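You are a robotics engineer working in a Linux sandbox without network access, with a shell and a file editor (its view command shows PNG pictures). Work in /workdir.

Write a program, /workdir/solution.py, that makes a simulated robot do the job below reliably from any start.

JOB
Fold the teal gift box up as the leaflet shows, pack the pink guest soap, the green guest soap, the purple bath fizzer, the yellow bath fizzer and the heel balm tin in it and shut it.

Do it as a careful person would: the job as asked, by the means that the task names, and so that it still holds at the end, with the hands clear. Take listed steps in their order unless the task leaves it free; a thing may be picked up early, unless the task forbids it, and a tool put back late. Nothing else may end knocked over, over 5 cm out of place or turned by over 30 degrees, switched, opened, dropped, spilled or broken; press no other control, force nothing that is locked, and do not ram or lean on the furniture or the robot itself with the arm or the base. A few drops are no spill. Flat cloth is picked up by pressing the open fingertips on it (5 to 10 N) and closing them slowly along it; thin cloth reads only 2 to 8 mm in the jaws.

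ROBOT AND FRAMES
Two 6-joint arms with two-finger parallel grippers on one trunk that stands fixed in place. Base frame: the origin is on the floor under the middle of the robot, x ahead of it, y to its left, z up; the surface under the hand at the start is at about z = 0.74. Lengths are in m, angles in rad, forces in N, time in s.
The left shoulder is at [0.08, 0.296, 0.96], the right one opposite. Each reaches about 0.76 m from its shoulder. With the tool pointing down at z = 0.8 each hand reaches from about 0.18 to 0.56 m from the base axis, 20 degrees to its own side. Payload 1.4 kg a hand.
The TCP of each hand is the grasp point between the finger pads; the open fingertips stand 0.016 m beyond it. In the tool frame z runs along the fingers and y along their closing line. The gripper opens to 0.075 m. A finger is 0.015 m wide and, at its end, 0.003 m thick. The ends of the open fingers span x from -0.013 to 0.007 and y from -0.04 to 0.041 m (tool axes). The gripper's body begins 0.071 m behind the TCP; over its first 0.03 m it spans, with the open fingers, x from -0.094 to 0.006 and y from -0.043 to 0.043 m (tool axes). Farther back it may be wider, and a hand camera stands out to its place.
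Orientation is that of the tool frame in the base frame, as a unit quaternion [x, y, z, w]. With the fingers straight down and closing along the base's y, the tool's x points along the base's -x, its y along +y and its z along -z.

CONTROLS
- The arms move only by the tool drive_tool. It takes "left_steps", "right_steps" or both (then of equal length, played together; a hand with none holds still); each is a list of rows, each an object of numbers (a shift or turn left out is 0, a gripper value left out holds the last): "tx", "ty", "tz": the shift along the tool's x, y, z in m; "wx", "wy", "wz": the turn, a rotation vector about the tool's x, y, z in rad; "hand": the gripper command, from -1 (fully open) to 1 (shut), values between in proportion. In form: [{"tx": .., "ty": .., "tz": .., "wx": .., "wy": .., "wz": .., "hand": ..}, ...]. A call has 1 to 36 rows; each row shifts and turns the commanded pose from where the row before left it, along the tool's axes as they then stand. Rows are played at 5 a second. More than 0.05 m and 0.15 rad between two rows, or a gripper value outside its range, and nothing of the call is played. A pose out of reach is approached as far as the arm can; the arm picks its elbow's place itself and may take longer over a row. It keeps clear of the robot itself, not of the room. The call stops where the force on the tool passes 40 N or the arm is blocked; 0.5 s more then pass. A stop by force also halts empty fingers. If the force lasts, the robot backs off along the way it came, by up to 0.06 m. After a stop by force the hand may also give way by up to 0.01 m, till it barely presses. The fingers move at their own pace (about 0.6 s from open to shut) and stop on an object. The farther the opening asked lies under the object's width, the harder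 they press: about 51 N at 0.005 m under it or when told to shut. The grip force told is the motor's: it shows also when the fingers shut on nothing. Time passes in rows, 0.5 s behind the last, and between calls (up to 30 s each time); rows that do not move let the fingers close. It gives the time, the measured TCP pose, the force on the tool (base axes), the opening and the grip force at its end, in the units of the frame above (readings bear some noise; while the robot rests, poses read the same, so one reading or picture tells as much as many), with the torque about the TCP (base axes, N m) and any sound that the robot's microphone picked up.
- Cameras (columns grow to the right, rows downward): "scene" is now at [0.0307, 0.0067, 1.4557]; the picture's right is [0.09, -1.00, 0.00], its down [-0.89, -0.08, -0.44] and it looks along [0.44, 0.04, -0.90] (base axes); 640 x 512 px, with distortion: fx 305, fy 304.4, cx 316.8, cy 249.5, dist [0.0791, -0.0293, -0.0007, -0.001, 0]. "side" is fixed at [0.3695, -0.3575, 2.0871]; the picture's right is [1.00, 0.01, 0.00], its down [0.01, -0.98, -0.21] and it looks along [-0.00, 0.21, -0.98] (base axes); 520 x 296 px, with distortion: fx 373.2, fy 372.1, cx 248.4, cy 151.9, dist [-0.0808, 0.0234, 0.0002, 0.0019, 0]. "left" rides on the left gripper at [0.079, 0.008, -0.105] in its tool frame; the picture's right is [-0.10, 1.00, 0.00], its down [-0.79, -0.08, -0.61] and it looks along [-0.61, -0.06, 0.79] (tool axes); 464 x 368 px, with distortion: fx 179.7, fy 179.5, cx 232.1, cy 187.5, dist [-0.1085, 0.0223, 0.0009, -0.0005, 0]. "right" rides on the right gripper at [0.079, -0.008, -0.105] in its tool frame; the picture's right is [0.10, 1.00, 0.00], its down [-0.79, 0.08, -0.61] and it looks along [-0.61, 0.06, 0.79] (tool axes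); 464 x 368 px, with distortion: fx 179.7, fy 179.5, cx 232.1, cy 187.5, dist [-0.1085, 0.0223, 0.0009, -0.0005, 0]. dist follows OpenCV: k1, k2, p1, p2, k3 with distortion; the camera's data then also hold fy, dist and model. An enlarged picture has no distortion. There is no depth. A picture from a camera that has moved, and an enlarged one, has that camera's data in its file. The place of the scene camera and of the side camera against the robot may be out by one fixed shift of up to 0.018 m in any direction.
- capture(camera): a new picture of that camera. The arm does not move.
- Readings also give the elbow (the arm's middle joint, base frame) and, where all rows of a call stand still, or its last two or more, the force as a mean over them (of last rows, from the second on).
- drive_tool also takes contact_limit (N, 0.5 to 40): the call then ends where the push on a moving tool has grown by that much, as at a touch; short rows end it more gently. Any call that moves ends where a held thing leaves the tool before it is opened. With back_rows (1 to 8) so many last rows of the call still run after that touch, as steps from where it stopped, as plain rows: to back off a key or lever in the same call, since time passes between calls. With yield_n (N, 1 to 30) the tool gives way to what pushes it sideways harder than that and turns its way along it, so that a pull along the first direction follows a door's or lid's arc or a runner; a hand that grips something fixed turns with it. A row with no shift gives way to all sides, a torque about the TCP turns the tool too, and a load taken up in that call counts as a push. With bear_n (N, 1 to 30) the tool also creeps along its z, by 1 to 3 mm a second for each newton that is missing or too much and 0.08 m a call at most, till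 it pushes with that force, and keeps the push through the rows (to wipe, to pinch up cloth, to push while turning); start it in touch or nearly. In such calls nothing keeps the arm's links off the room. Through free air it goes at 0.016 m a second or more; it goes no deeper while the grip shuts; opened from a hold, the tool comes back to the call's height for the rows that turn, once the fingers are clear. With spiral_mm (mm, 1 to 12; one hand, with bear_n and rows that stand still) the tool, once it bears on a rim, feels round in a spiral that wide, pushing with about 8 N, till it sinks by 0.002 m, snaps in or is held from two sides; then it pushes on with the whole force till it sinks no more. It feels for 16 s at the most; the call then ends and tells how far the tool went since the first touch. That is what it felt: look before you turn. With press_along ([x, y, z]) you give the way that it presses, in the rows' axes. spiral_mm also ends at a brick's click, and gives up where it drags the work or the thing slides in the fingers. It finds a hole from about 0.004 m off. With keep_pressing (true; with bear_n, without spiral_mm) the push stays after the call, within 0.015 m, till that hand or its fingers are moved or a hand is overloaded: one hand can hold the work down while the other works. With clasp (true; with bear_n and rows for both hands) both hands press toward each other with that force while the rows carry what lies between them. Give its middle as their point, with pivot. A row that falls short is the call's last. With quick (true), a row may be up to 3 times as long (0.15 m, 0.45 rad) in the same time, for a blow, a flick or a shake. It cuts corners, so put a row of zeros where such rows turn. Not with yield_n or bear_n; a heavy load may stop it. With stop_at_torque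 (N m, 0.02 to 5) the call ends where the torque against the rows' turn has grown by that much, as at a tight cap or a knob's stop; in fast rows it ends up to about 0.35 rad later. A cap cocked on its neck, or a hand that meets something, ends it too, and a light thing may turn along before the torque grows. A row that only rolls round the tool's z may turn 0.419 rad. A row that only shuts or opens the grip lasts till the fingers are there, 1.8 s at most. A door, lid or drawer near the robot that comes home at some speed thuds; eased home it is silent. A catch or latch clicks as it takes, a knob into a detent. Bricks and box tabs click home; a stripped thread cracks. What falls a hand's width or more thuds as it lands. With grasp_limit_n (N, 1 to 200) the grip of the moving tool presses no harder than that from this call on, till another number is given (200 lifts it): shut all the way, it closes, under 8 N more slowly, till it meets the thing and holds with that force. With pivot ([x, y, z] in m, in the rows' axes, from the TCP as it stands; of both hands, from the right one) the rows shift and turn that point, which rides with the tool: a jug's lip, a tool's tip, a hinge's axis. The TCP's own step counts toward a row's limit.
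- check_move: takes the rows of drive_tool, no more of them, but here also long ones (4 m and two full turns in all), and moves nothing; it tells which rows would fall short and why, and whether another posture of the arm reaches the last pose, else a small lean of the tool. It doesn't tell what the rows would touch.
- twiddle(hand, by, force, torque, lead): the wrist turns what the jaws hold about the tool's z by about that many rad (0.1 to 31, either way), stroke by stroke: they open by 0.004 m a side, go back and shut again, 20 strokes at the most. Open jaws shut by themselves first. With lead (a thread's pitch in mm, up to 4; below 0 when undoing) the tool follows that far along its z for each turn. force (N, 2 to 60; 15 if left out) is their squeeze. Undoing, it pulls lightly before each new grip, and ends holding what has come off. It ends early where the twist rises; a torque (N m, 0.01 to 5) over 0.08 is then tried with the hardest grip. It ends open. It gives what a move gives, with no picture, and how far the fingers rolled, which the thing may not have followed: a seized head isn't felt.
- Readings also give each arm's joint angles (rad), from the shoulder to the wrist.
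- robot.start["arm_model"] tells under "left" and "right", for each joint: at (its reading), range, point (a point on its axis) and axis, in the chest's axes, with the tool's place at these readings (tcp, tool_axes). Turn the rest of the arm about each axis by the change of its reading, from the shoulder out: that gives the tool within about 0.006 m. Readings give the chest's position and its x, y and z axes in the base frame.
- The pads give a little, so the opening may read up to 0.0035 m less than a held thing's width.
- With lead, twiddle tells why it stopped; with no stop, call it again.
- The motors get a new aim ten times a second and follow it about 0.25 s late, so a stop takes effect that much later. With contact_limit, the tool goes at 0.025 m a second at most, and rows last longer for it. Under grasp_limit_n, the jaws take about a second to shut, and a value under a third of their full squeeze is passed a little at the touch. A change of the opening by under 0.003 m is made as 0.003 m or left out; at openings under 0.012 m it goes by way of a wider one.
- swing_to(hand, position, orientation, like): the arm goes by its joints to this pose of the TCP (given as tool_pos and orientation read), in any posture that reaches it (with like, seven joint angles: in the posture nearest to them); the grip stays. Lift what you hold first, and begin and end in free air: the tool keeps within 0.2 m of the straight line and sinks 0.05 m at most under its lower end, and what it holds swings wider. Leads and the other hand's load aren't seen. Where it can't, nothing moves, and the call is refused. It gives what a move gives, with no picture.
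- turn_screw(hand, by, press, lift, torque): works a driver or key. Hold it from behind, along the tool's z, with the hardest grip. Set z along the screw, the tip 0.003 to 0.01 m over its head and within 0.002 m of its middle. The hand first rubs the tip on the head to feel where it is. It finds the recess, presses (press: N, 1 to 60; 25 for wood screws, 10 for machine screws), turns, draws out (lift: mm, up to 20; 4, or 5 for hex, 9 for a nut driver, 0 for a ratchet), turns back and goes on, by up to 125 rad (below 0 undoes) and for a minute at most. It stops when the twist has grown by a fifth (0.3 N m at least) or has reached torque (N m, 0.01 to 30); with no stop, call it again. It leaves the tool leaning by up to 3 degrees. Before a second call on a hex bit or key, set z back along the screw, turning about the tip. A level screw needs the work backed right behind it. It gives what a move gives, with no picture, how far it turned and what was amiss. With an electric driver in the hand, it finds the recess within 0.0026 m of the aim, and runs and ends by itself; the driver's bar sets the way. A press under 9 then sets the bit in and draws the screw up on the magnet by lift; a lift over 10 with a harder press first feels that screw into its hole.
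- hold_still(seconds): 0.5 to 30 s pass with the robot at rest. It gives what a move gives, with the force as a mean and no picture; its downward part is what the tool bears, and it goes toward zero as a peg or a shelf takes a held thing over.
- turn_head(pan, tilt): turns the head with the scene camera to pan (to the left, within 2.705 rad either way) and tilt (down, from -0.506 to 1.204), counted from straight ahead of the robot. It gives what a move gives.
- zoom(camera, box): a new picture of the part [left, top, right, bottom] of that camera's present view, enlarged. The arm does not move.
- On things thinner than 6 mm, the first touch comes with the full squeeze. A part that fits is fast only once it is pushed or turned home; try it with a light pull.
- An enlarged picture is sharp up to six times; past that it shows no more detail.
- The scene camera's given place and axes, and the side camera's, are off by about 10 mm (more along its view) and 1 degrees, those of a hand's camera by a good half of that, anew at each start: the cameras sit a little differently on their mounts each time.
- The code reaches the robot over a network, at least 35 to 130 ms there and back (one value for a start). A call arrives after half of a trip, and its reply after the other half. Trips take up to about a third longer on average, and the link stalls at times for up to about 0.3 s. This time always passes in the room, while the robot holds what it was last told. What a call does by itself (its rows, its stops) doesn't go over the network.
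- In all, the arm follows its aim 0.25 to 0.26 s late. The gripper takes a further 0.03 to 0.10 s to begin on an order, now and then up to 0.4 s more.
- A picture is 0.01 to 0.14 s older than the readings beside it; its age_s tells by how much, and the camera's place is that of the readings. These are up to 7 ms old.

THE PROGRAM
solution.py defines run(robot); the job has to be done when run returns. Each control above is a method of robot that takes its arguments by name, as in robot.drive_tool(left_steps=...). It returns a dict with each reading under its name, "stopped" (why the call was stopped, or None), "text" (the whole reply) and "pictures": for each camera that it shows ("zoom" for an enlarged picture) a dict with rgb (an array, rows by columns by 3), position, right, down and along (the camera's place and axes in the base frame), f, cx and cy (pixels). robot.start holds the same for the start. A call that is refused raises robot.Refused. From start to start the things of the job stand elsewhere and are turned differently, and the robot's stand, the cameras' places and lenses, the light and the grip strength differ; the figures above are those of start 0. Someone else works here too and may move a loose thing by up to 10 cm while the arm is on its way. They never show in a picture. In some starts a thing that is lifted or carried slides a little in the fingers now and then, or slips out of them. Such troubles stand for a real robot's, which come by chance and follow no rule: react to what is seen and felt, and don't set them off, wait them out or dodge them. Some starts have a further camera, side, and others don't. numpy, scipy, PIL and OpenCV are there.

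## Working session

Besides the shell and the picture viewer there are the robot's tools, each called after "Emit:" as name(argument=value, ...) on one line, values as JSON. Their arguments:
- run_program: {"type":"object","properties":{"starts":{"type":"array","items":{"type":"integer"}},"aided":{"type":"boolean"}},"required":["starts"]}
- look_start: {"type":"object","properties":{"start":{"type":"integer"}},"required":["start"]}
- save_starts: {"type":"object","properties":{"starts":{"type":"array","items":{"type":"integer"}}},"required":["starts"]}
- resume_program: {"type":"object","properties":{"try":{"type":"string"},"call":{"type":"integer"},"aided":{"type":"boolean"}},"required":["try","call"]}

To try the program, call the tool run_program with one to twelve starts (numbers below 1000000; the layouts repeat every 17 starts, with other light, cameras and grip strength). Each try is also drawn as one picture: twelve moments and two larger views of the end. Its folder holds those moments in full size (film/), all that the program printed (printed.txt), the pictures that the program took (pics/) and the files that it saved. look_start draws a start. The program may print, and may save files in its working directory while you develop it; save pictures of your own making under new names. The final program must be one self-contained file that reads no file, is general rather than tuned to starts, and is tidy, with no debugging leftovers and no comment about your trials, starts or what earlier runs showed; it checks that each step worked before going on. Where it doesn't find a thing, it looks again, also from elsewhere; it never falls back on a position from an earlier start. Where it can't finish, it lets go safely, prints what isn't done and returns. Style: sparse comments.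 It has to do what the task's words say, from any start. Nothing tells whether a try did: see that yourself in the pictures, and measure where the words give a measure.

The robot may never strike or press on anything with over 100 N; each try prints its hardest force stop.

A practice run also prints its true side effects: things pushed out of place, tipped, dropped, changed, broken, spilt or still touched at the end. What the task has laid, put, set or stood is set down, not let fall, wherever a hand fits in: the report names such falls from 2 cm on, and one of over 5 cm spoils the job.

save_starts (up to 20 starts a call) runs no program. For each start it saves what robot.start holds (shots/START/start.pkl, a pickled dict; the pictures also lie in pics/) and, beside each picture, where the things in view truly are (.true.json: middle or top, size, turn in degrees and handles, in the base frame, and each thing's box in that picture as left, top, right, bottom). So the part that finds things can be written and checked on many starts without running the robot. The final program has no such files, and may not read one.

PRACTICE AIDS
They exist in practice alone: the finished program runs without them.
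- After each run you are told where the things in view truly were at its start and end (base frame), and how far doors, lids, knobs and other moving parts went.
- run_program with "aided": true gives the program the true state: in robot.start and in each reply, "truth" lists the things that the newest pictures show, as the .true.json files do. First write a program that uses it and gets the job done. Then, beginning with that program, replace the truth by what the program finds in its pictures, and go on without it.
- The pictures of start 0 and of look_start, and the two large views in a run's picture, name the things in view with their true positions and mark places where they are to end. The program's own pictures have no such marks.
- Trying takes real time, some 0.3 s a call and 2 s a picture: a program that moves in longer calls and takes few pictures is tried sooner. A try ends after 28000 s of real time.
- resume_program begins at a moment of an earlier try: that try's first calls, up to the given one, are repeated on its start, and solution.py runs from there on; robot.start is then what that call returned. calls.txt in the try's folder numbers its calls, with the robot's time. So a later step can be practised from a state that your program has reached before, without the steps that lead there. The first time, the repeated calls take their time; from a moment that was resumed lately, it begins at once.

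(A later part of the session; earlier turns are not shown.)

```bash
cd /workdir && sed -n 1,560p solution.py
```

```text
"""Folds the teal gift box, packs the five bath treats in it and shuts it.

Arms and cameras are reckoned in metres and radians, the work in millimetres and degrees. The box's
frame lies under the middle of its base, X away from the robot and Y toward the front wall."""
import re
from contextlib import suppress
from typing import NamedTuple

import cv2
import numpy as np
from scipy.ndimage import map_coordinates
from scipy.optimize import least_squares
from scipy.spatial.transform import Rotation as Rot

HANDS = ('left', 'right')
TABLE = 0.74
TIP = np.array([0.001, 0.0, 0.016])
EX, EY, EZ = np.eye(3)


class Snag(Exception):
    """A move did not go through; the step may be tried again."""


class Stuck(Exception):
    """The job cannot go on."""


def unit(v):
    v = np.asarray(v, float)
    return v / np.linalg.norm(v)


def cos(degrees):
    return np.cos(np.radians(degrees))


def sin(degrees):
    return np.sin(np.radians(degrees))


def turn(vector):
    return cv2.Rodrigues(np.array(vector, float))[0]


def about(axis, degrees):
    return turn(unit(axis) * np.radians(degrees))


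def rotvec(R):
    return Rot.from_matrix(R).as_rotvec()


def tool(toward=0, lean=0, camera=180):
    """A hand that points down with its camera on one bearing, then leans its fingers toward another."""
    return about([sin(toward), -cos(toward), 0], lean) @ about(EZ, camera) @ np.diag([1.0, -1.0, -1.0])


class Frame:
    """A place and bearing on the table."""

    def __init__(self, x=0.0, y=0.0, yaw=0.0):
        self.at, self.yaw, self.R = np.array([x, y, 0.0]), yaw, about(EZ, yaw)

    def world(self, points):
        return (np.asarray(points, float) @ self.R.T + self.at) / 1000 + TABLE * EZ

    def local(self, points):
        return ((points - TABLE * EZ) * 1000 - self.at) @ self.R

    def moved(self, x, y, yaw=0.0):
        return Frame(*(self.at + self.R @ [x, y, 0])[:2], self.yaw + yaw)

    def apart(self, other):
        """How far the two differ at the worst, within 150 mm of their middles."""
        return np.linalg.norm(self.at - other.at) + 150 * abs(np.radians(self.yaw - other.yaw))


ROOM = Frame()


class Chain:
    """Kinematics of one arm."""

    def __init__(self, model, chest):
        keep = [i for i, a in enumerate(model['axis']) if np.linalg.norm(a) > 0.5]
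        self.keep = keep
        self.at = np.array(model['at'])[keep]
        self.lo, self.hi = (np.array(model['range'])[keep] + (0.01, -0.01)).T
        self.points = np.array(model['point'])[keep] + chest
        self.axes = np.array([unit(model['axis'][i]) for i in keep])
        self.tcp = np.array(model['tcp']) + chest
        u, _, vt = np.linalg.svd(np.array(model['tool_axes']).T)
        self.R = u @ vt

    def forward(self, q):
        R, t = np.eye(3), np.zeros(3)
        points, axes = np.empty((6, 3)), np.empty((6, 3))
        for i in range(6):
            points[i], axes[i] = R @ self.points[i] + t, R @ self.axes[i]
            Q = cv2.Rodrigues(axes[i] * (q[i] - self.at[i]))[0]
            R, t = Q @ R, Q @ (t - points[i]) + points[i]
        return R @ self.tcp + t, R @ self.R, points, axes

    def inverse(self, p, R, q):
        q = np.array(q, float)
        for _ in range(40):
            pq, Rq, points, axes = self.forward(q)
            e = np.r_[p - pq, 0.2 * cv2.Rodrigues(R @ Rq.T)[0].ravel()]
            miss = np.linalg.norm(e)
            if miss < 1e-4:
                break
            J = np.vstack([np.cross(axes, pq - points).T, 0.2 * axes.T])
            dq = np.linalg.solve(J.T @ J + 1e-4 * np.eye(6), J.T @ e)
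            q = np.clip(q + dq * min(1, 0.4 / np.abs(dq).max()), self.lo, self.hi)
        return q, miss


class Arm(Chain):
    """One arm, with a model of how far its hand truly is from where it is read.

    The error is linear in joint offsets, a shift and lean of the arm's foot, sag under its own
    weight, link lengths, and the seat of the hand camera."""

    MASSES = np.array([1.47, 0.98, 0.47, 0.40, 0.65])
    STIFFNESS = np.array([80.0, 80.0, 80.0, 10.0, 10.0, 10.0])
    FLEX = np.array([0.0025, 0.0011, 0.0014, 0.005, 0.006, 0.003])
    BULGES = ((0.087, 0, -0.117), 0.048), ((-0.046, 0, -0.169), 0.08)
    TRUNK_CORNER = 0.148, 0.848
    OWN = 17
    strain = np.zeros(6)

    def __init__(self, name, start):
        super().__init__(start['arm_model'][name], np.array(start['chest position']))
        self.name = name
        self.shoulder = self.points[0].copy()
        self.forget()
        self.update(start)
        self.aim = self.read

    def forget(self):
        self.info = np.eye(self.OWN + 6)
        self.sum = np.zeros(self.OWN + 6)
        self.sum[11:15] = 1.0
        self.error = self.sum.copy()

    def update(self, reply):
        h = self.name
        self.read = (np.array(reply[h + '_tool_pos']), Rot.from_quat(reply[h + '_orientation']).as_matrix())
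        self.q = np.array(reply[h + '_joint angles'])[self.keep]
        self.force = np.array(reply.get(h + '_mean force', reply[h + '_contact_force']))
        self.width = reply[h + '_grip_width']

    def basis(self, q):
        p, R, P, A = self.forward(q)
        centres = np.array([(P[1] + P[2]) / 2, (P[2] + P[3]) / 2, P[4], P[5], p + R @ [-0.04, 0, -0.08]])
        weights = np.outer(self.MASSES, [0, 0, -9.81])
        load = [np.cross(centres[j - 1:] - P[j], weights[j - 1:]).sum(0) @ A[j] for j in range(1, 5)]
        J = np.vstack([np.cross(A, p - P).T, A.T])
        E = np.eye(3)
        return np.c_[0.03 * J,
                     np.vstack([E * [0.03, 0.03, 0.015], 0 * E]),
                     0.02 * np.vstack([np.cross(E, p - P[0]).T, E])[:, :2],
                     J[:, 1:5] * load * [0.0008, 0.001, 0.003, 0.003],
                     0.004 * np.vstack([np.c_[P[2] - P[1], P[3] - P[2]], np.zeros((3, 2))])]

    def offset(self, q):
        d = self.basis(q) @ self.error[:self.OWN]
        return d[:3], turn(d[3:])

    @property
    def pose(self):
        """Where the TCP truly is."""
        d, D = self.offset(self.q)
        (at, Q), (to, S) = self.forward(self.q)[:2], self.forward(self.q - self.strain)[:2]
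        return self.read[0] + d + to - at, S @ Q.T @ D @ self.read[1]

    @property
    def tip(self):
        p, R = self.pose
        return p + R @ TIP

    def aim_for(self, p, R, q, push=None, point=TIP):
        """The command that truly brings the TCP to this pose and makes the tip push with this force,
        the joint angles there and the shortfall."""
        for _ in range(2):
            d, D = self.offset(q)
            aim = p - d, D.T @ R
            q, miss = self.inverse(*aim, q)
        self.strain = np.zeros(6)
        if push is not None and np.any(push):
            at, Q, P, A = self.forward(q)
            torque = np.cross(A, at + Q @ point - P) @ push
            self.strain = torque * self.FLEX
            to, S = self.forward(q + torque / self.STIFFNESS + self.strain)[:2]
            aim = aim[0] + to - at, S @ Q.T @ aim[1]
        return aim, q, miss

    def aim_tip(self, point, R, q, push, finger):
        """The command for the fingertips, and its joint angles. At the wrist's limit, the fingers lean outward."""
        for lean in (*range(0, 32, 2), 0):
            S = about(np.cross(point - self.shoulder, EZ), lean) @ R
            aim, there, miss = self.aim_for(point - S @ TIP, S, q, push, TIP + finger / 1000 * EY)
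            if miss < 0.001:
                break
        return aim, there

    def reaches(self, frame, at):
        """Whether the arm gets there with some reach to spare and with the hand off the trunk."""
        R, strain = frame.R @ at.turn, self.strain
        p = frame.world(at.point) - R @ TIP
        (aim, S), q, _ = self.aim_for(p, R, self.at, frame.R @ at.push, TIP + at.finger / 1000 * EY)
        miss = self.aim_for(p + 0.015 * unit((p - self.shoulder) * (1, 1, 0)), R, q)[2]
        self.strain = strain
        return miss < 0.001 and all(np.linalg.norm(np.maximum((aim + S @ middle)[::2] - self.TRUNK_CORNER, 0)) > radius
                                    for middle, radius in self.BULGES)

    def compliance(self, point):
        p, R, P, A = self.forward(self.q)
        J = np.cross(A, p + R @ point - P).T
        return J * (1 / self.STIFFNESS + self.FLEX) @ J.T

    def step_to(self, pose):
        p, R = self.aim
        return np.r_[R.T @ (pose[0] - p), rotvec(R.T @ pose[1])]

    def row(self, step, jaws=None):
        """The row of drive_tool for this step, which from now on counts as made."""
        p, R = self.aim
        self.aim = p + R @ step[:3], R @ turn(step[3:])
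        row = dict(zip(('tx', 'ty', 'tz', 'wx', 'wy', 'wz'), map(float, step)))
        return row if jaws is None else {**row, 'hand': float(np.clip(1 - jaws / 37.5, -1, 1))}

    def camera_basis(self, view):
        p, R = self.read
        B = self.basis(self.q)
        B[:3] += np.cross(B[3:].T, view.given[0] - p).T
        return np.c_[B, np.block([[0.005 * R, 0 * R], [0 * R, 0.011 * R]])]

    def place_camera(self, view):
        view.shift(self.camera_basis(view) @ self.error)

    def learn(self, A, y, cov):
        """Takes in a measurement and gives what is left unexplained of it."""
        W = np.linalg.inv(cov)
        self.info += A.T @ W @ A
        self.sum += A.T @ W @ y
        self.error = np.linalg.solve(self.info, self.sum)
        return y - A @ self.error

    def learn_seat(self, view, pixels):
        """Takes in where the hand camera sees the tips of its own open fingers."""
        p, R = self.read
        corners = p + np.array([[0.0062, s * (self.width / 2 + 0.0013), 0.0157] for s in (-1, 1)]) @ R.T
        seat = self.camera_basis(view)
        seat[:, :self.OWN] = 0

        def seen(e):
            view.shift(seat @ e)
            return view.project(corners)[0].ravel()

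        e = np.zeros(len(self.error))
        for _ in range(3):
            A = np.array([(seen(e + 0.01 * d) - seen(e)) / 0.01 for d in np.eye(len(e))]).T
            y = pixels.ravel() - seen(e) + A @ e
            e = np.linalg.solve(A.T @ A + 0.2 * np.eye(len(e)), A.T @ y)
        self.learn(A, y, np.eye(4) * (view.f / 900) ** 2)


class View:
    """A picture and the camera that took it."""

    def __init__(self, picture, balance=1.0):
        self.rgb = np.float32(np.asarray(picture['rgb']) * balance)
        self.f, self.cx, self.cy = picture['f'], picture['cx'], picture['cy']
        self.fy = picture.get('fy', self.f)
        self.dist = np.array(picture.get('dist', np.zeros(5)), float)
        u, _, vt = np.linalg.svd(np.c_[picture['right'], picture['down'], picture['along']])
        self.given = np.array(picture['position'], float), u @ vt
        self.shift(np.zeros(6))

    def shift(self, d):
        self.moved = np.array(d)
        self.p, self.R = self.given[0] + d[:3], turn(d[3:]) @ self.given[1]

    def project(self, P):
        d = (np.atleast_2d(P) - self.p) @ self.R
        z = np.maximum(d[:, 2], 1e-3)
        x, y = d[:, 0] / z, d[:, 1] / z
        r2 = x * x + y * y
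        k1, k2, p1, p2, _ = self.dist
        k = 1 + k1 * r2 + k2 * r2 * r2
        u = self.cx + self.f * (x * k + 2 * p1 * x * y + p2 * (r2 + 2 * x * x))
        v = self.cy + self.fy * (y * k + p1 * (r2 + 2 * y * y) + 2 * p2 * x * y)
        h, w = self.rgb.shape[:2]
        return np.c_[u, v], (d[:, 2] > 0.02) & (r2 < 4) & (u > 2) & (v > 2) & (u < w - 3) & (v < h - 3)


def blueness(rgb):
    """About 0.35 on teal, 0 on grey and -0.23 on wood."""
    return (rgb[..., 2] - rgb[..., 0]) / (rgb[..., 2] + rgb[..., 0] + 10)


def is_teal(rgb):
    return (blueness(rgb) > 0.16) & (rgb[..., 1] > 1.2 * rgb[..., 0])


def is_wood(rgb):
    red, green, blue = np.moveaxis(rgb, -1, 0)
    return (abs(blueness(rgb) + 0.26) < 0.16) & (abs(green - blue - 0.68 * (red - blue)) < 0.42 * (red - blue))


def opened(mask, size):
    return cv2.morphologyEx(np.uint8(mask), cv2.MORPH_OPEN, np.ones((size, size), np.uint8))


def grown(mask, size):
    return cv2.dilate(np.uint8(mask), np.ones((size, size), np.uint8))


def sample(image, uv):
    return map_coordinates(image, [uv[..., 1], uv[..., 0]], order=1, cval=0)


def fingertips(views):
    """Pixels of the two open fingertips, which alone are dark in all these enlarged hand pictures, or None."""
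    light = np.max([cv2.GaussianBlur(view.rgb.max(2), (0, 0), 1.0) for view in views], axis=0)
    h, w = light.shape
    dark = np.percentile(light, 8)
    rough = opened(light < dark + 0.35 * (np.median(light[:h // 4]) - dark), 5)
    tips = []
    for left in (0, w // 2):
        n, labels, stats, _ = cv2.connectedComponentsWithStats(rough[:, left:left + w // 2])
        if n < 2:
            return None
        rows, cols = np.nonzero(labels == 1 + stats[1:, cv2.CC_STAT_AREA].argmax())
        top = rows.min()
        if not 12 < top < h - 20:
            return None
        u = cols[rows < top + 3].mean() + left
        v = np.arange(top - 10, top + 8, 0.25)
        line = sample(light, np.c_[np.full(len(v), u), v])
        tips.append([u, v[np.argmax(line < (line[:12].mean() + line[-12:].mean()) / 2)]])
    across, down = abs(np.subtract(*tips)) / views[0].f
    return np.array(tips) if 0.47 < across < 0.65 and 0.025 < down < 0.07 else None


def both(half):
    return half + [(-x, y) for x, y in half[::-1]]


def blank():
    """The panels as they lie flat, in mm: name -> (parent, point of the crease, way across it, outline)."""
    panels = {
        'base': (None, None, None, both([(91.5, -81.6), (91.5, 81.6)])),
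        'front': ('base', (0, 81.6), (0, 1), both([(93, 81.6), (93, 132.4)])),
        'top': ('front', (0, 132.4), (0, 1), both([(89, 132.4), (89, 139.4)])),
        'inner': ('top', (0, 139.4), (0, 1),
                  both([(89, 139.4), (86, 190.1), (68, 190.1), (66, 193.1), (33, 193.1), (31, 190.1)])),
        'back': ('base', (0, -81.6), (0, -1), both([(93, -81.6), (93, -132.5)])),
        'lid': ('back', (0, -132.5), (0, -1), both([(87.3, -132.5), (87.3, -285.5)])),
        'flap': ('lid', (0, -285.5), (0, -1), both([(83, -285.5), (70.7, -331)]))}
    for s, end in ((1, 'far'), (-1, 'near')):
        def flip(points, t=1):
            return [(s * x, t * y) for x, y in points]
        panels[end + ' side'] = 'base', (s * 91.5, 0), (s, 0), flip(
            [(91.5, 80), (142.9, 80), (142.9, -80), (91.5, -80)])
        panels[end + ' wing'] = 'lid', (s * 87.3, -225), (s, 0), flip(
            [(87.3, -139.5), (104, -147.5), (117, -163), (130.2, -188), (130.2, -265), (87.3, -281)])
        for t, place in ((1, ' front ear'), (-1, ' back ear')):
            panels[end + place] = end + ' side', (s * 117, t * 78.4), (0, t), flip(
                [(93.8, 78.4), (93.8, 138.9), (130.8, 138.9), (141, 119), (141, 78.4)], t)
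    return panels


PANELS = blank()


def fold(angles):
    """Where each panel is in the box's frame at these crease angles (degrees): name -> (turn, shift)."""
    frames = {'base': (np.eye(3), np.array([0, 0, 1.5]))}
    for name, (parent, point, way, _) in PANELS.items():
        if parent:
            R, t = frames[parent]
            Q, o = about([way[1], -way[0], 0], angles.get(name, 0)), np.array([*point, 0])
            frames[name] = R @ Q, t + R @ (o - Q @ o)
    return frames


def edges():
    """Every edge of every panel: its panel, its ends, the way out across it, and whether it is cut or creased."""
    for name, (*_, outline) in PANELS.items():
        creases = [(o, way) for n, (parent, o, way, _) in PANELS.items() if parent and name in (n, parent)]
        ring = np.array(outline, float)
        sense = np.sign(cv2.contourArea(ring.astype(np.float32), True))
        for a, b in zip(ring, np.roll(ring, -1, 0)):
            cut = all(abs((a - o) @ way) + abs((b - o) @ way) > 4 for o, way in creases)
            yield name, np.r_[a, 0], np.r_[b, 0], sense * unit([b[1] - a[1], a[0] - b[0], 0]), cut


def faces():
    """Every face of the card: its panel, corners and normal, whether it is teal, and who wins a tie in depth."""
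    for name, (*_, outline) in PANELS.items():
        for s in (1, -1):
            yield name, np.array([(x, y, 1.5 * s) for x, y in outline]), s * EZ, True, 1
    for name, a, b, out, cut in edges():
        yield name, np.array([a, b, b, a]) + np.outer([-1.5, -1.5, 1.5, 1.5], EZ), out, not cut, 0.998
    for s in (1, -1):
        slot = [(s * x, y, 1.5) for x, y in ((33.3, 73.4), (67.4, 73.4), (67.4, 77.6), (33.3, 77.6))]
        yield 'base', np.array(slot), EZ, False, 1.001


def flat_rim():
    """Points along the outer edge of the flat blank's upper face, and the way out at each."""
    rings = [np.float32(panel[3]) for panel in PANELS.values()]
    for _, a, b, out, _ in edges():
        length = np.linalg.norm(b - a)
        for s in np.arange(3, length - 2.9, 4):
            p = a + (b - a) * s / length
            if all(cv2.pointPolygonTest(ring, tuple((p + 4 * out)[:2]), False) < 0 for ring in rings):
                yield p + 3 * EZ, out


FACES = list(faces())
RIM, RIM_OUT = map(np.array, zip(*flat_rim()))


def fit_camera(view, frame):
    """Shifts the view till it sees the flat blank's edge where that lies; gives the shift's covariance, or None."""
    points, outside = frame.world(RIM), frame.world(RIM + RIM_OUT)
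    onward = frame.world(RIM + 0.1 * np.cross(RIM_OUT, EZ))
    contrast, hue, first = view.rgb[..., 2] - view.rgb[..., 0], blueness(view.rgb), view.moved

    def find_edge(reach):
        uv, seen = view.project(points)
        across = (view.project(onward)[0] - uv)[:, ::-1] * (1, -1)
        across *= (np.sign(((view.project(outside)[0] - uv) * across).sum(1))
                   / (np.linalg.norm(across, axis=1) + 1e-12))[:, None]
        s = np.arange(-reach - 3, reach + 3.01, 0.5)
        lines = uv[:, None] + s[:, None] * across[:, None]
        level, tint = sample(contrast, lines), sample(hue, lines)
        step = level[:, 4:-8] - level[:, 8:-4]
        clean = step * ((tint[:, :-12] > 0.12) & (tint[:, 12:] < -0.08))
        i, k = np.arange(len(uv)), np.clip(clean.argmax(1), 1, step.shape[1] - 2)
        a, b, c = step[i, k - 1], step[i, k], step[i, k + 1]
        peak = s[k + 6] + 0.5 * np.clip(0.5 * (a - c) / np.minimum(a - 2 * b + c, -1e-6), -1, 1)
        keep = seen & (clean[i, k] > 15)
        return points[keep], (uv + peak[:, None] * across)[keep], across[keep]

    def misses(shift, found, pixels, across, slack):
        view.shift(shift)
        return np.r_[((view.project(found)[0] - pixels) * across).sum(1),
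                     (shift - first) * np.repeat([50, 10], 3) * slack]

    for dx, dy in ((0, 0), (1, 0), (-1, 0), (0, 1), (0, -1), (1, 1), (1, -1), (-1, 1), (-1, -1)):
        view.shift(first + np.r_[0.03 * dx, 0.03 * dy, np.zeros(4)])
        for reach in (40, 25, 18, 12, 8, 5, 3, 3):
            fit = least_squares(misses, view.moved, args=(*find_edge(reach), reach / 6), loss='cauchy',
                                f_scale=max(0.4, reach / 6), x_scale=0.01)
            view.shift(fit.x)
        if np.sum(abs(fit.fun[:-6]) < 1) > max(40, 0.8 * len(find_edge(15)[0])):
            return 0.5 * np.linalg.inv(fit.jac.T @ fit.jac)
    view.shift(first)
    return None


def render(view, frame, angles):
    """Which pixels of an enlarged picture the box would make teal; its cut edges are not."""
    B, o = view.R.T @ frame.R, view.R.T @ (frame.world([0, 0, 0]) - view.p) * 1000
    placed = {name: (B @ R, B @ t + o) for name, (R, t) in fold(angles).items()}
    h, w = view.rgb.shape[:2]
    nearness, teal = np.zeros((2, h, w), np.float32)
    us, vs = np.float32((np.arange(w) - view.cx) / view.f), np.float32((np.arange(h) - view.cy) / view.f)
    for name, corners, normal, printed, rank in FACES:
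        R, t = placed[name]
        P, n = corners @ R.T + t, R @ normal
        if n @ P[0] > -1:
            continue
        uv = P[:, :2] / P[:, 2:] * view.f + (view.cx, view.cy)
        (u0, v0), (u1, v1) = np.maximum(uv.min(0), 0).astype(int), np.minimum(uv.max(0) + 2, (w, h)).astype(int)
        if u1 <= u0 or v1 <= v0:
            continue
        mask = np.zeros((v1 - v0, u1 - u0), np.uint8)
        cv2.fillPoly(mask, [np.rint((uv - (u0, v0)) * 16).astype(np.int32)], 1, shift=4)
        a, b, c = np.float32(n / (n @ P[0]) * rank)
        own, others = (a * us[u0:u1] + (b * vs[v0:v1] + c)[:, None]) * mask, nearness[v0:v1, u0:u1]
        teal[v0:v1, u0:u1][own > others] = printed
        np.maximum(others, own, out=others)
    return teal


class BoxFit:
    """Fits the box's place and the angles of its loose creases to an enlarged picture.

    Decoys, and pixels that are neither teal nor wood, as those of the arms, count neither for nor against it."""

    def __init__(self, view, frame, angles, loose, decoys=0):
        self.view, self.first, self.fixed, self.loose = view, frame, angles, list(loose)
        self.teal = np.clip((blueness(view.rgb) + 0.13) / 0.22, 0, 1)
        foreign = opened(~is_teal(view.rgb) & ~is_wood(view.rgb), 5)
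        self.known = 1 - np.float32(grown(foreign | decoys, 7))
        self.x = np.array([0.0] * 3 + [angles.get(name, 0) for name in self.loose])
        self.lever = np.array([1, 1, 2.6] + [3 if name in ('back', 'lid') else 0.7 for name in self.loose])
        self.low, self.high = np.array([(-np.inf, np.inf)] * 3 + list(loose.values())).T
        self.doubt = {}

    def state(self, x=None):
        x = self.x if x is None else x
        return self.first.moved(*x[:3]), {**self.fixed, **dict(zip(self.loose, x[3:]))}

    def residual(self, x, blur):
        wrong = (render(self.view, *self.state(x)) - self.teal) * self.known
        small = cv2.resize(wrong, None, fx=1 / blur, fy=1 / blur, interpolation=cv2.INTER_AREA)
        return cv2.GaussianBlur(small, (0, 0), 1).ravel()

    def cost(self, x, blur=2):
        return np.square(self.residual(x, blur)).sum()

    def scan(self, names, step):
        """Tries creases all through their ranges; of angles that look alike, the expected ones win."""
        axes = [3 + self.loose.index(name) for name in names]
        grids = [np.linspace(self.low[i], self.high[i], int((self.high[i] - self.low[i]) * self.lever[i] / step) + 2)
                 for i in axes]
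        angles = np.reshape(np.meshgrid(*grids), (len(axes), -1)).T
        trials = np.tile(self.x, (len(angles) + 1, 1))
        trials[1:, axes] = angles
        self.x = min(trials, key=lambda x: self.cost(x) + 0.1 * abs(x - trials[0]).sum())

    def refine(self, blur, count=None):
        pixel = 1000 * np.linalg.norm(self.first.world([0, 0, 0]) - self.view.p) / self.view.f
        steps = np.diag(0.7 * blur * pixel / self.lever)[:count]
        for _ in range(8):
            J = np.array([self.residual(self.x + d, blur) - self.residual(self.x - d, blur) for d in steps]) / 2
            spread = np.linalg.inv(J @ J.T + 0.02 * np.eye(len(steps)))
            change = np.clip(spread @ (J @ self.residual(self.x, blur)), -4, 4)
            change *= min((0, 0.5, 1, 2, 4), key=lambda k: self.cost(self.x - k * change @ steps, blur))
            self.x = np.clip(self.x - change @ steps, self.low, self.high)
            if abs(change).max() < 0.4:
                break
        self.doubt = dict(zip(['x', 'y', 'yaw'] + self.loose, np.sqrt(np.diag(spread)) @ steps))

    def misfit(self):
        """The share of the box's picture that the fit gets plainly wrong, leaving out where the treats come to lie."""
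        frame, angles = self.state()
        drawn = render(self.view, frame, angles)
        near = grown(drawn, 21)
        cv2.fillConvexPoly(near, np.int32(self.view.project(frame.world(np.c_[oblong((165, 140)), [15] * 4]))[0]), 0)
        wrong = cv2.erode(np.uint8(abs(drawn - self.teal) * self.known * near > 0.7), np.ones((4, 4), np.uint8))
        return wrong.sum() / ((drawn * self.known).sum() + 1)


TRAY = np.array([250.0, 170.0])


class Treat(NamedTuple):
    """Something to pack: its size, its colour (hue, leeway, least saturation), its place in the box, and how far
    the hand leans to reach there."""
    name: str
    width: float
    length: float
```

```bash
cd /workdir && sed -n 561,1130p solution.py
```

```text
    colour: tuple
    place: tuple
    lean: float


TREATS = (Treat('heel balm tin', 42, 42, None, (50, -26), 25),
          Treat('purple bath fizzer', 40, 40, (265, 25, 0.18), (0, -36), 18),
          Treat('yellow bath fizzer', 40, 40, (52, 10, 0.5), (-50, -26), 15),
          Treat('green guest soap', 36, 54, (90, 28, 0.18), (36, 29), 20),
          Treat('pink guest soap', 36, 54, (342, 24, 0.14), (-36, 29), 15))


class TopView:
    """A picture laid out on a level plane over the table: rows go along x, columns along y."""

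    def __init__(self, view, pitch, height=0, low=(100, -750), high=(800, 550)):
        self.pitch, self.low = pitch, np.array(low, float)
        x, y = np.meshgrid(*(np.arange(a, b, pitch) for a, b in zip(low, high)), indexing='ij')
        self.points = np.dstack([x, y])
        uv, seen = view.project(ROOM.world(np.c_[x.ravel(), y.ravel(), np.full(x.size, height)]))
        uv[~seen] = -9
        self.rgb = cv2.remap(view.rgb, np.float32(uv).reshape(*x.shape, 2), None, cv2.INTER_LINEAR)

    def stencil(self, outlines, yaw, radius):
        n = int(radius / self.pitch)
        mask = np.zeros((2 * n + 1, 2 * n + 1), np.float32)
        for outline in outlines:
            cells = np.asarray(outline) @ about(EZ, yaw)[:2, :2].T / self.pitch + n
            cv2.fillPoly(mask, [np.rint(cells[:, ::-1] * 16).astype(np.int32)], 1, shift=4)
        return mask

    def best_place(self, evidence, stencil, yaws, allowed=True):
        """The frame at which the stencil covers most of the evidence, and how much that is."""
        found = []
        for yaw in yaws:
            score = cv2.filter2D(np.float32(evidence), -1, stencil(yaw), borderType=cv2.BORDER_CONSTANT) * allowed
            found.append((Frame(*self.points.reshape(-1, 2)[score.argmax()], yaw), score.max()))
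        return max(found, key=lambda f: f[1])


def oblong(size):
    return np.array([(1, 1), (1, -1), (-1, -1), (-1, 1)]) * size / 2


def spot_box(view, angles):
    top = TopView(view, 4)
    outlines = [(np.array(PANELS[name][3]) @ R.T[:2] + t)[:, :2] for name, (R, t) in fold(angles).items()]
    frame, score = top.best_place(1.0 * is_teal(top.rgb) - is_wood(top.rgb),
                                  lambda yaw: top.stencil(outlines, yaw, 350), range(-60, 61, 3))
    return frame if score > 0.6 * top.stencil(outlines, 0, 350).sum() else None


def find_tin(view, low, high, least):
    """The tin's lid is a pale label with dark print, in a darker ring."""
    top = TopView(view, 1, 21, low, high)
    light = np.log(top.rgb.min(2) + 8)
    x, y = np.mgrid[-22:23, -22:23]
    radius, sector = np.hypot(x, y), np.degrees(np.arctan2(y, x)) % 360 // 45

    def mean(inner, outer, part=True):
        kernel = np.float32((radius >= inner) & (radius <= outer) & part)
        return cv2.filter2D(light, -1, kernel / kernel.sum())

    label = np.array([mean(13.5, 16.5, sector == k) for k in range(8)])
    ring = np.array([mean(18, 20.5, sector == k) for k in range(8)])
    score = np.minimum(label - ring, 0.5).mean(0) - label.std(0) + 2 * np.minimum(label.mean(0) - mean(0, 10), 0.08)
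    cell = np.unravel_index(score.argmax(), score.shape)
    return Frame(*top.points[cell]) if score[cell] > least else None


def find_treat(view, treat, near, reach):
    """Where the treat lies, if that is within reach of the given place; its bearing is that of its length."""
    if treat.colour is None:
        return find_tin(view, near - reach - 22, near + reach + 22, 0.42 if reach > 30 else 0.25)
    low = near - reach - 35
    top = TopView(view, 1, 13, low, near + reach + 35)
    hue, saturation, value = cv2.split(cv2.cvtColor(cv2.blur(top.rgb, (3, 3)) / 255, cv2.COLOR_RGB2HSV))
    wanted, leeway, least = treat.colour
    tinted, found = (abs((hue - wanted + 180) % 360 - 180) < leeway) & (value > 0.15), []
    for fade in (1, 0.8, 0.6, 0.45):
        mask = opened(tinted & (saturation > least * np.where(value > 0.9, fade, 1)), 5)
        for contour in cv2.findContours(mask, cv2.RETR_EXTERNAL, cv2.CHAIN_APPROX_NONE)[0]:
            middle, size, yaw = cv2.minAreaRect(np.float32(contour[:, 0, ::-1] + top.low))
            excess = np.sort(size) - (treat.width, treat.length)
            solid = cv2.contourArea(contour) > 0.9 * cv2.contourArea(cv2.convexHull(contour))
            if solid and excess.min() > -6 and excess.max() < 20:
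                yaw = (yaw + 90 * (size[1] > size[0]) + 90) % 180 - 90
                found.append((value[int(middle[0] - low[0]), int(middle[1] - low[1])] + fade / 2, *middle, yaw))
    return Frame(*max(found)[1:]) if found else None


def find_tray(view, near):
    top = TopView(view, 2, 6, near - 240, near + 240)
    pale = np.where(is_wood(top.rgb) | is_teal(top.rgb), -1, 1) * top.rgb.any(2)

    def stencil(yaw):
        return 2 * top.stencil([oblong(TRAY)], yaw, 180) - top.stencil([oblong(TRAY + 30)], yaw, 180)

    allowed = np.linalg.norm(top.points - near, axis=2) < 130
    frame, _ = top.best_place(pale, stencil, range(-88, 90, 4), allowed)
    frame, score = top.best_place(pale, stencil, frame.yaw + np.arange(-2, 2.1, 0.5), allowed)
    return frame if score > 0.8 * abs(stencil(0)).sum() else None


class FreeTable(TopView):
    """Where the table is bare but for the box and the tray, and where other teal things are, as on the leaflet."""

    def __init__(self, view, box, tray):
        super().__init__(view, 4)
        smooth = cv2.blur(self.rgb, (3, 3))
        covered = np.zeros(smooth.shape[:2], np.uint8)
        for frame, outline in [(box, panel[3]) for panel in PANELS.values()] + [(tray, oblong(TRAY))]:
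            corners = ROOM.local(frame.world(np.c_[outline, np.zeros(len(outline))]))
            cells = [np.int32(self.cell(corner)[::-1]) for corner in corners]
            cv2.fillPoly(covered, [np.array(cells)], 1)
            cv2.polylines(covered, [np.array(cells)], True, 1, 7)
        self.blocked = opened(~(is_wood(smooth) & (blueness(smooth) < -0.17)) & (covered == 0), 4)
        self.room = self.pitch * cv2.distanceTransform(1 - self.blocked, cv2.DIST_L2, 5)
        self.teal = grown((blueness(self.rgb) > 0.1) & (covered == 0), 5) & self.blocked

    def decoys(self, view):
        corners = ROOM.world(np.c_[oblong(200) + (400, 0), np.zeros(4)])
        cells = (1000 * corners[:, :2] - self.low)[:, ::-1] / self.pitch
        warp = cv2.getPerspectiveTransform(np.float32(cells), np.float32(view.project(corners)[0]))
        return cv2.warpPerspective(self.teal, warp, view.rgb.shape[1::-1])

    def cell(self, point):
        cell = np.rint((np.array(point[:2]) - self.low) / self.pitch).astype(int)
        return tuple(np.clip(cell, 0, np.array(self.rgb.shape[:2]) - 1))

    def place_for_tray(self, tray, least_y):
        """A place for the tray at least so far left, with room for the hand at its left rim, and easy to reach."""
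        stencil = self.stencil([oblong(TRAY + (20, 70)) + (0, 25)], tray.yaw, 210)
        overlap = cv2.filter2D(np.float32(self.blocked), -1, stencil)
        cost = overlap + np.linalg.norm(self.points - (min(tray.at[0], 470), least_y), axis=2)
        cost[self.points[..., 1] < least_y] = np.inf
        return Frame(*self.points.reshape(-1, 2)[cost.argmin()], tray.yaw)


class At(NamedTuple):
    """A waypoint: the point between the fingertips, the hand's turn, the opening (None keeps it), the force to
    push with, and how far along the closing line that force acts."""
    point: np.ndarray
    turn: np.ndarray
    jaws: float = None
    push: np.ndarray = (0, 0, 0)
    finger: float = 0

    def shifted(self, by):
        return self._replace(point=np.add(self.point, by))

    def backed(self, distance):
        return self.shifted(-distance * self.turn[:, 2])


PARKED = {'left': At((300, 350, 200), tool(), 30), 'right': At((300, -580, 190), tool(camera=135), 30)}


class Rig:
    """The robot: both arms, driven through waypoints, and its cameras."""

    def __init__(self, robot):
        self.robot, self.reply = robot, robot.start
        self.arms = {hand: Arm(hand, robot.start) for hand in HANDS}
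        self.goals = {hand: At(arm.tip, arm.pose[1], 1000 * arm.width) for hand, arm in self.arms.items()}
        self.adrift = set()
        self.clicks = 0
        self.scene, self.scene_shift = None, np.zeros(6)
        self.balance = {camera: np.ones(3) for camera in HANDS + ('scene',)}

    def call(self, control, **arguments):
        reply = getattr(self.robot, control)(**arguments)
        self.clicks += str(reply.get('heard')).count('click')
        if 'left_tool_pos' in reply:
            self.reply = reply
            for arm in self.arms.values():
                arm.update(reply)
        return reply

    def wait(self, seconds):
        self.call('hold_still', seconds=seconds)

    def opening(self, hand):
        return 1000 * self.arms[hand].width

    def overview(self):
        self.scene = View(self.call('capture', camera='scene')['pictures']['scene'], self.balance['scene'])
        self.scene.shift(self.scene_shift)
        return self.scene

    def zoom(self, points, margin):
        """An enlarged scene picture of these points and so many mm round them."""
        self.scene.shift(self.scene_shift)
        uv = self.scene.project(np.vstack([points + np.r_[corner, 0] for corner in oblong(margin / 500)]))[0]
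        size = np.array(self.scene.rgb.shape[1::-1])
        half = min((np.ptp(uv, axis=0) / size).max(), 1) * size / 2
        middle = np.clip((uv.min(0) + uv.max(0)) / 2, half, size - half)
        reply = self.call('zoom', camera='scene', box=[int(v) for v in np.r_[middle - half, middle + half]])
        view = View(reply['pictures']['zoom'], self.balance['scene'])
        view.shift(self.scene_shift)
        return view

    def hand_view(self, hand):
        self.wait(0.5)
        view = View(self.call('capture', camera=hand)['pictures'][hand], self.balance[hand])
        self.arms[hand].place_camera(view)
        return view

    def balance_on_box(self, camera, view):
        """Takes a camera's colour cast out, going by the box's teal."""
        teal = view.rgb[is_teal(view.rgb)]
        if len(teal) > 2000:
            teal = np.median(teal, axis=0)
            self.balance[camera] = self.balance[camera] * (0.47, 1, 1) * teal[1] / teal

    def plan(self, hand, frame, way, pace, swing, ease):
        """The commanded pose and opening for each row."""
        arm, rows, q = self.arms[hand], [], self.arms[hand].q
        for at in way:
            old = self.goals[hand]
            new = self.goals[hand] = At(frame.world(at.point), frame.R @ at.turn,
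                                        old.jaws if at.jaws is None else at.jaws, frame.R @ at.push, at.finger)
            spin = rotvec(old.turn.T @ new.turn)
            changes = 1000 * (new.point - old.point) / pace, spin / swing, (new.push - old.push) / 3
            n = max(1, int(np.ceil(np.linalg.norm(changes, axis=1).max() - 1e-6)))
            for t in np.arange(1, n + 1) / n:
                point, _, jaws, push, finger = (np.add(a, t * np.subtract(b, a)) for a, b in zip(old, new))
                aim, q = arm.aim_tip(point, old.turn @ turn(t * spin), q, push, finger)
                rows.append((aim, jaws if ease and at.jaws is not None else at.jaws))
        return rows

    def go(self, frame, pace=30, swing=0.145, grip=None, ease=False, **ways):
        """Takes one hand or both through their waypoints, at pace mm and swing rad a row at most. The jaws get
        their new opening at once, or bit by bit with ease, and press with grip newtons at most."""
        plans = {hand: self.plan(hand, frame, way, pace, swing, ease) for hand, way in ways.items()}
        options = {} if grip is None else {'grasp_limit_n': grip}
        n, k, slips = max(map(len, plans.values())), 0, 0
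        while k < n:
            rows, reached = {hand + '_steps': [] for hand in plans}, []
            while k < n and len(reached) < 36:
                targets = {hand: plan[min(k, len(plan) - 1)] for hand, plan in plans.items()}
                steps = {hand: self.arms[hand].step_to(aim) for hand, (aim, _) in targets.items()}
                excess = max(1, *(np.linalg.norm(step.reshape(2, 3).T / (0.048, 0.148), axis=0).max()
                                  for step in steps.values()))
                for hand, (_, jaws) in targets.items():
                    rows[hand + '_steps'].append(self.arms[hand].row(steps[hand] / excess, jaws))
                k += int(excess == 1)
                reached.append(k)
            reply = self.call('drive_tool', **rows, **options)
            trouble = reply['stopped'] or ('hand out of reach' in reply['text'] and 'a pose is out of reach')
            if trouble:
                # A stop resets the command of both hands to about where they are.
                for hand, arm in self.arms.items():
                    plans.setdefault(hand, [(arm.aim, None)])
                    arm.aim = arm.read
                self.adrift = set(HANDS)
                row, slips = re.search(r'row (\d+)', reply['text']), slips + 1
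                harmless = 'left the tool' in trouble or re.search(r'at its end.*short by 0\.0[01]', reply['text'])
                if not harmless or not row or slips > 12:
                    for hand, arm in self.arms.items():
                        self.goals[hand] = At(arm.tip, arm.pose[1], self.goals[hand].jaws)
                    raise Snag(trouble)
                k = min(reached[min(int(row[1]), len(reached)) - 1], n - 1)

    def settle(self, hand):
        """Brings a hand in free air onto its goal, against the friction in its joints."""
        arm = self.arms[hand]
        aim = arm.aim
        if hand in self.adrift:
            with suppress(self.robot.Refused):
                self.call('swing_to', hand=hand, position=aim[0].tolist(),
                          orientation=Rot.from_matrix(aim[1]).as_quat().tolist(),
                          like=list(self.reply[hand + '_joint angles']))
                self.adrift.discard(hand)
        q = arm.inverse(*aim, arm.q)[0]
        for _ in range(2):
            if np.linalg.norm(arm.tip - self.goals[hand].point) < 0.0015:
                return
            lag = np.clip(q - arm.inverse(*arm.read, arm.q)[0], -0.025, 0.025)
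            poses = [arm.forward(q + lag)[:2]] * 4 + [aim]
            self.call('drive_tool', **{hand + '_steps': [arm.row(arm.step_to(pose)) for pose in poses]})

    def servo(self, frame, hand, way, most=14, extra=(0, 0, 0), **options):
        """Like go, but what the hand falls short at one waypoint is made up for by pushing harder at the next."""
        arm = self.arms[hand]
        for at in way:
            push = np.add(at.push, extra)
            push = push * min(1, most / max(np.linalg.norm(push), 1e-9))
            self.go(frame, **{hand: [at._replace(push=push)]}, **options)
            (p, R), goal, finger = arm.pose, self.goals[hand], at.finger / 1000 * EY
            short = goal.point + goal.turn @ finger - p - R @ (TIP + finger)
            extra = push - at.push + 0.8 * frame.R.T @ np.linalg.solve(arm.compliance(TIP + finger), short)
        return extra

    def travel(self, frame, hand, at, height=90):
        """Up to a height that clears the work, across with the wrist turning through its middle, and down."""
        old = self.goals[hand]
        start, R = frame.local(old.point), frame.R.T @ old.turn
        above = [point + max(height - point[2], 0) * EZ for point in (start, np.array(at.point, float))]
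        way = [At(above[0], R), At(above[1], at.turn, at.jaws), at]
        if np.linalg.norm(rotvec(R.T @ at.turn)) > 2:
            way.insert(1, At((above[0] + above[1]) / 2, frame.R.T @ tool(0, 10), at.jaws))
        self.go(frame, grip=200, **{hand: way})

    def parked(self, hand):
        return np.linalg.norm(self.goals[hand].point - ROOM.world(PARKED[hand].point)) < 0.03

    def park(self, *hands, height=120):
        for hand in hands:
            if not self.parked(hand):
                self.travel(ROOM, hand, PARKED[hand], height)

    def let_go(self, *hands):
        """Stops pushing, opens the jaws a little and draws the fingers straight back."""
        for hand in hands:
            arm = self.arms[hand]
            here = At(ROOM.local(arm.tip), arm.pose[1], min(self.opening(hand) + 16, 75))
            rise = np.clip(170 - here.point[2], 0, 40) * EZ
            way = [here] * 4 + [here.backed(10).shifted(rise / 2), here.backed(25).shifted(rise)]
            if not self.parked(hand):
                with suppress(Snag):
                    self.go(ROOM, pace=12, grip=200, **{hand: way})


SIGHTS = {'right': [((370, -250, 130), tool(0, 0, 200)), ((310, -370, 70), tool(0, 25, 250)),
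                    ((440, -370, 70), tool(0, 0, 110)), ((420, -180, 70), tool(90, 20, 200)),
                    ((310, -170, 60), tool(0, 30, 270)), ((460, -200, 60), tool(0, 0, 270)),
                    ((380, -70, 70), tool(90, 30, 270)), ((400, -170, 70), tool(180, 10, 150))],
          'left': [((385, -70, 100), tool(-45, 20, 135)), ((310, -50, 70), tool(0, 25, 90)),
                   ((440, -60, 70), tool(-90, 30, 180)), ((370, -140, 70), tool(-60, 35, 200)),
                   ((395, 20, 70), tool(0, 0, 150)), ((345, -115, 70), tool(-50, 30, 60))]}


class Bench:
    """What is known of the table, and the looking that keeps it up to date."""

    def __init__(self, rig):
        self.rig = rig
        self.box, self.angles, self.loose = None, dict.fromkeys(PANELS, 0.0), {}
        self.tray, self.table, self.spots = None, None, {}
        self.origin = np.zeros(2)
        self.holding = set()

    def find_box(self):
        """Finds the flat blank and, by its known shape, corrects the scene camera's place and colours."""
        rig = self.rig
        rig.park(*HANDS)
        for pan, tilt in ((-0.2, 1.05), (-0.5, 0.95), (0.2, 0.95)):
            rig.call('turn_head', pan=pan, tilt=tilt)
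            self.box = spot_box(rig.overview(), self.angles)
            if self.box:
                rig.balance_on_box('scene', rig.scene)
                view = rig.zoom(self.corners(), 50)
                self.fit(view)
                if fit_camera(view, self.box) is not None:
                    rig.scene_shift = view.moved
                    return
        raise Stuck('the flat teal box is not in sight')

    def calibrate(self, hand):
        """Learns where the hand truly is from what its camera sees of its own fingers and of the flat blank."""
        rig, arm = self.rig, self.rig.arms[hand]
        for shift in ((0, 0, 0), (30, 0, 10), (-20, 20, 20)):
            box, misses, closeups, tips = self.box, [], [], None
            arm.forget()
            for i, (point, R) in enumerate(SIGHTS[hand]):
                rig.travel(ROOM, hand, At(point, R, 75 if i < 3 else 0).shifted(shift), 60)
                view = rig.hand_view(hand)
                rig.balance_on_box(hand, view)
                spread = fit_camera(view, box)
                if spread is not None:
                    spread += np.diag(np.repeat([0.0007, 0.003], 3)) ** 2
                    misses.append(np.linalg.norm(arm.learn(arm.camera_basis(view), view.moved, spread)[:3]))
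                if i < 3:
                    closeups.append(View(rig.call('zoom', camera=hand, box=[140, 115, 324, 235])['pictures']['zoom']))
                if i == 2 and (tips := fingertips(closeups)) is not None:
                    arm.learn_seat(closeups[-1], tips)
            offset = 1000 * arm.offset(arm.q)[0][:2]
            rig.park(hand)
            self.look()
            if tips is not None and len(misses) >= 4 and max(misses) < 0.009 and self.box.apart(box) < 3:
                self.origin += offset / len(HANDS)
                return
        raise Stuck(f'the {hand} hand cannot get its bearings on the box')

    def before_robot(self, x, y, yaw):
        """A frame at this place as the arms reckon it."""
        return Frame(*self.origin + (x, y), yaw)

    def corners(self):
        placed = fold(self.angles)
        return self.box.world(np.vstack([corners @ placed[name][0].T + placed[name][1] for name, corners, *_ in FACES]))

    def clearance(self):
        return self.box.local(self.corners())[:, 2].max() + 35

    def compare(self, view):
        return BoxFit(view, self.box, self.angles, self.loose, self.table.decoys(view) if self.table else 0)

    def fit(self, view, creases=(), doubt=np.inf):
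        fit = self.compare(view)
        fit.refine(16, 3)
        fit.refine(8, 3)
        if len(creases) > 1:
            fit.scan(creases[:2], 15)
        for blur in (4, 2):
            for name in creases:
                fit.scan([name], 3)
            fit.refine(blur)
        worst = max([4 * fit.doubt['x'], 4 * fit.doubt['y']] + [fit.doubt[name] for name in creases[:1]])
        if fit.misfit() > 0.02 or worst > doubt:
            return False
        self.box, self.angles = fit.state()
        return True

    def look(self, *ranges):
        """Finds the box anew, searching each crease named in ranges between two angles. Where that fails, the
        hands that hold nothing get out of the way for a wider look."""
        rig, creases = self.rig, [name for name, *_ in ranges]
        self.loose.update({name: bounds for name, *bounds in ranges})
        if self.fit(rig.zoom(self.corners(), 35), creases, 3):
            return
        rig.park(*(hand for hand in HANDS if hand not in self.holding), height=self.clearance())
        if self.fit(rig.zoom(self.corners(), 60), creases):
            return
        for self.box in (self.box, spot_box(rig.overview(), self.angles) or self.box):
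            if self.fit(rig.zoom(self.corners(), 100), creases + [name for name in self.loose if name not in creases]):
                return
        raise Stuck('the box cannot be made out')

    def find_treats(self, near, reach):
        self.rig.park('left', height=95)
        view = self.rig.zoom(ROOM.world([np.r_[near, 0]]), reach)
        for treat in TREATS:
            self.spots[treat] = find_treat(view, treat, near, reach) or self.search(treat)

    def search(self, treat):
        """Looks for a treat all over the table, then down into the box and round it with the left hand."""
        rig = self.rig
        for near in np.array([(x, y) for y in (80, -180, 340, -440) for x in (330, 580)]):
            spot = find_treat(rig.zoom(ROOM.world([np.r_[near, 0]]), 170), treat, near, 140)
            if spot and not self.table.blocked[self.table.cell(spot.at)]:
                return spot
        for near in (self.box.at[:2] + (0, 40), np.array([400, 60]), np.array([400, 220])):
            rig.travel(ROOM, 'left', At(np.r_[near, 130], tool(-30, 20, 150), 75), 130)
            spot = find_treat(rig.hand_view('left'), treat, near, 130)
            rig.park('left')
            if spot:
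                return spot
        raise Stuck(f'the {treat.name} is not in sight')

    def find_tray(self, near):
        self.rig.park('left', height=95)
        for shift in ((0, 0), (0, -100), (0, 100), (100, 0), (-100, 0)):
            self.tray = find_tray(self.rig.zoom(ROOM.world([np.r_[near + shift, 0]]), 240), near + shift)
            if self.tray:
                return
        raise Stuck('the tray is not in sight')

    def go(self, **arguments):
        self.rig.go(self.box, **arguments)

    def tip(self, hand):
        return self.box.local(self.rig.arms[hand].tip)

    def approach(self, hand, at, gap=60, height=None):
        """Brings a hand along its fingers to a waypoint in free air, after a glance that the box is still there."""
        rig, hover = self.rig, at.backed(gap)
        rig.park(*set(HANDS) - self.holding - {hand}, height=max(self.clearance(), 95) if hand == 'left' else 95)
        rig.travel(self.box, hand, hover, height or self.clearance())
        if self.compare(rig.zoom(self.corners(), 35)).misfit() > 0.02:
            self.look()
            rig.travel(self.box, hand, hover, height or self.clearance())
        if gap:
            self.go(**{hand: [at.backed(15), at]})
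        rig.settle(hand)

    def release(self):
        self.rig.let_go(*sorted(HANDS, key=lambda hand: hand in self.holding))
        self.holding = set()

    def persist(self, trouble, done, attempt, *ranges, tries=4):
        """Repeats an attempt, and a look at what came of it, till the thing is done."""
        for _ in range(tries):
            if done():
                return
            try:
                attempt()
            except Snag:
                self.release()
            self.look(*ranges)
        if trouble and not done():
            raise Stuck(trouble)


class Crease(NamedTuple):
    """A panel that the right hand bends up from the table: a point of its crease, the bearing and length of the
    panel from there, the bearing of the hand's camera, how far it may be bent, and how far the hand can roll and
    lean back."""
    name: str
    hinge: tuple
    bearing: float
    length: float
    camera: float
    furthest: float = 163
    roll: float = 55
    back: float = -10

    def along(self, angle):
        return np.array([cos(self.bearing) * cos(angle), sin(self.bearing) * cos(angle), sin(angle)])

    def hand(self, roll):
        return tool(self.bearing, roll, self.camera)

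    def astride(self, roll, span, jaws, inside, press=0, share=0, pull=0):
        """One finger pressing on the card so far inside the crease, the other a span away with a share of the load."""
        R, across = self.hand(roll), span * self.along(roll)
        foot = np.r_[self.hinge, 4 + 2.5 * sin(max(roll, 0))] - inside * self.along(0)
        return At(foot + across / 2, R, jaws, -press * EZ - pull * self.along(0), (share - 1) * R[:, 1] @ across / 2)

    def pinch(self, angle, radius, jaws, press=0):
        """The fingers on both faces of the panel."""
        return At(np.r_[self.hinge, 1.5] + radius * self.along(angle), self.hand(angle - 90), jaws, -press * EZ)


FAR_SIDE = Crease('far side', (91.5, -20), 0, 51.4, 270)
NEAR_SIDE = Crease('near side', (-91.5, -40), 180, 51.4, 270, 155, 48, -12)
FAR_WING = Crease('far wing', (87.3, -225), 0, 42.9, 90)
NEAR_WING = Crease('near wing', (-87.3, -225), 180, 42.9, 90, 163, 44, -12)
FLAP = Crease('flap', (-35, -285.5), -90, 45.5, 180, 103)
INNER = Crease('inner', (0, 139.4), 90, 49, 180, 50, 46)


class Creaser(Bench):
    """Bends panels up with one hand. The card springs back by a third or more, so each bend goes well beyond."""

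    def fold_up(self, crease, least, wanted=0):
        name, span, wedged_from = crease.name, (crease.name, -3, 108), 0

        def stroke():
            nonlocal wedged_from
            angle = self.angles[name]
            if angle < np.clip(wedged_from + 2, 9, 18):
                wedged_from = 0
                self.lift(crease)
            elif angle < 47 + crease.back:
                wedged_from = angle
                self.wedge(crease)
            else:
                self.bend_over(crease)

        self.persist(f'the {name} does not stay up', lambda: self.angles[name] >= least, stroke, span, tries=12)
        self.persist(None, lambda: self.angles[name] >= wanted, stroke, span, tries=1)

    def most_roll(self, most, waypoint):
        arm = self.rig.arms['right']
        return next((roll for roll in np.arange(most, 20, -2) if arm.reaches(self.box, waypoint(roll))), min(most, 20))

    def lift(self, crease):
        """Grips the flat panel between its edge and the groove of its crease, and rolls the hand."""
        at, wide, held = crease.astride, crease.length + 6, crease.length - 3
        most = self.most_roll(crease.roll, lambda roll: at(roll, held, 0, -3, 20, pull=4))
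        self.approach('right', at(-4, wide, wide, 1).backed(12))
        self.go(right=[at(-4, wide, wide, 1)] + [at(-4, wide, wide, 1, 20, 0.7)] * 2, pace=3)
        self.go(right=[at(-4, held + 2, 0, -1, 20, 0.7)] * 4 + [at(-3, held + 1, 0, -2, 20, 0.3, 4)], grip=18)
        self.go(right=[at(roll, held, 0, -3, 20, pull=4) for roll in np.r_[0:18:7j, 23:most:6j, [most] * 6]])
        self.go(right=[at(0.56 * most, held, None, -3, 20), at(0.46 * most, held, wide, -3, 10),
                       at(0.4 * most, held, wide, -3).backed(5), at(0, wide, wide, 0).backed(15),
                       at(0, wide, wide, 0).backed(70)])
```

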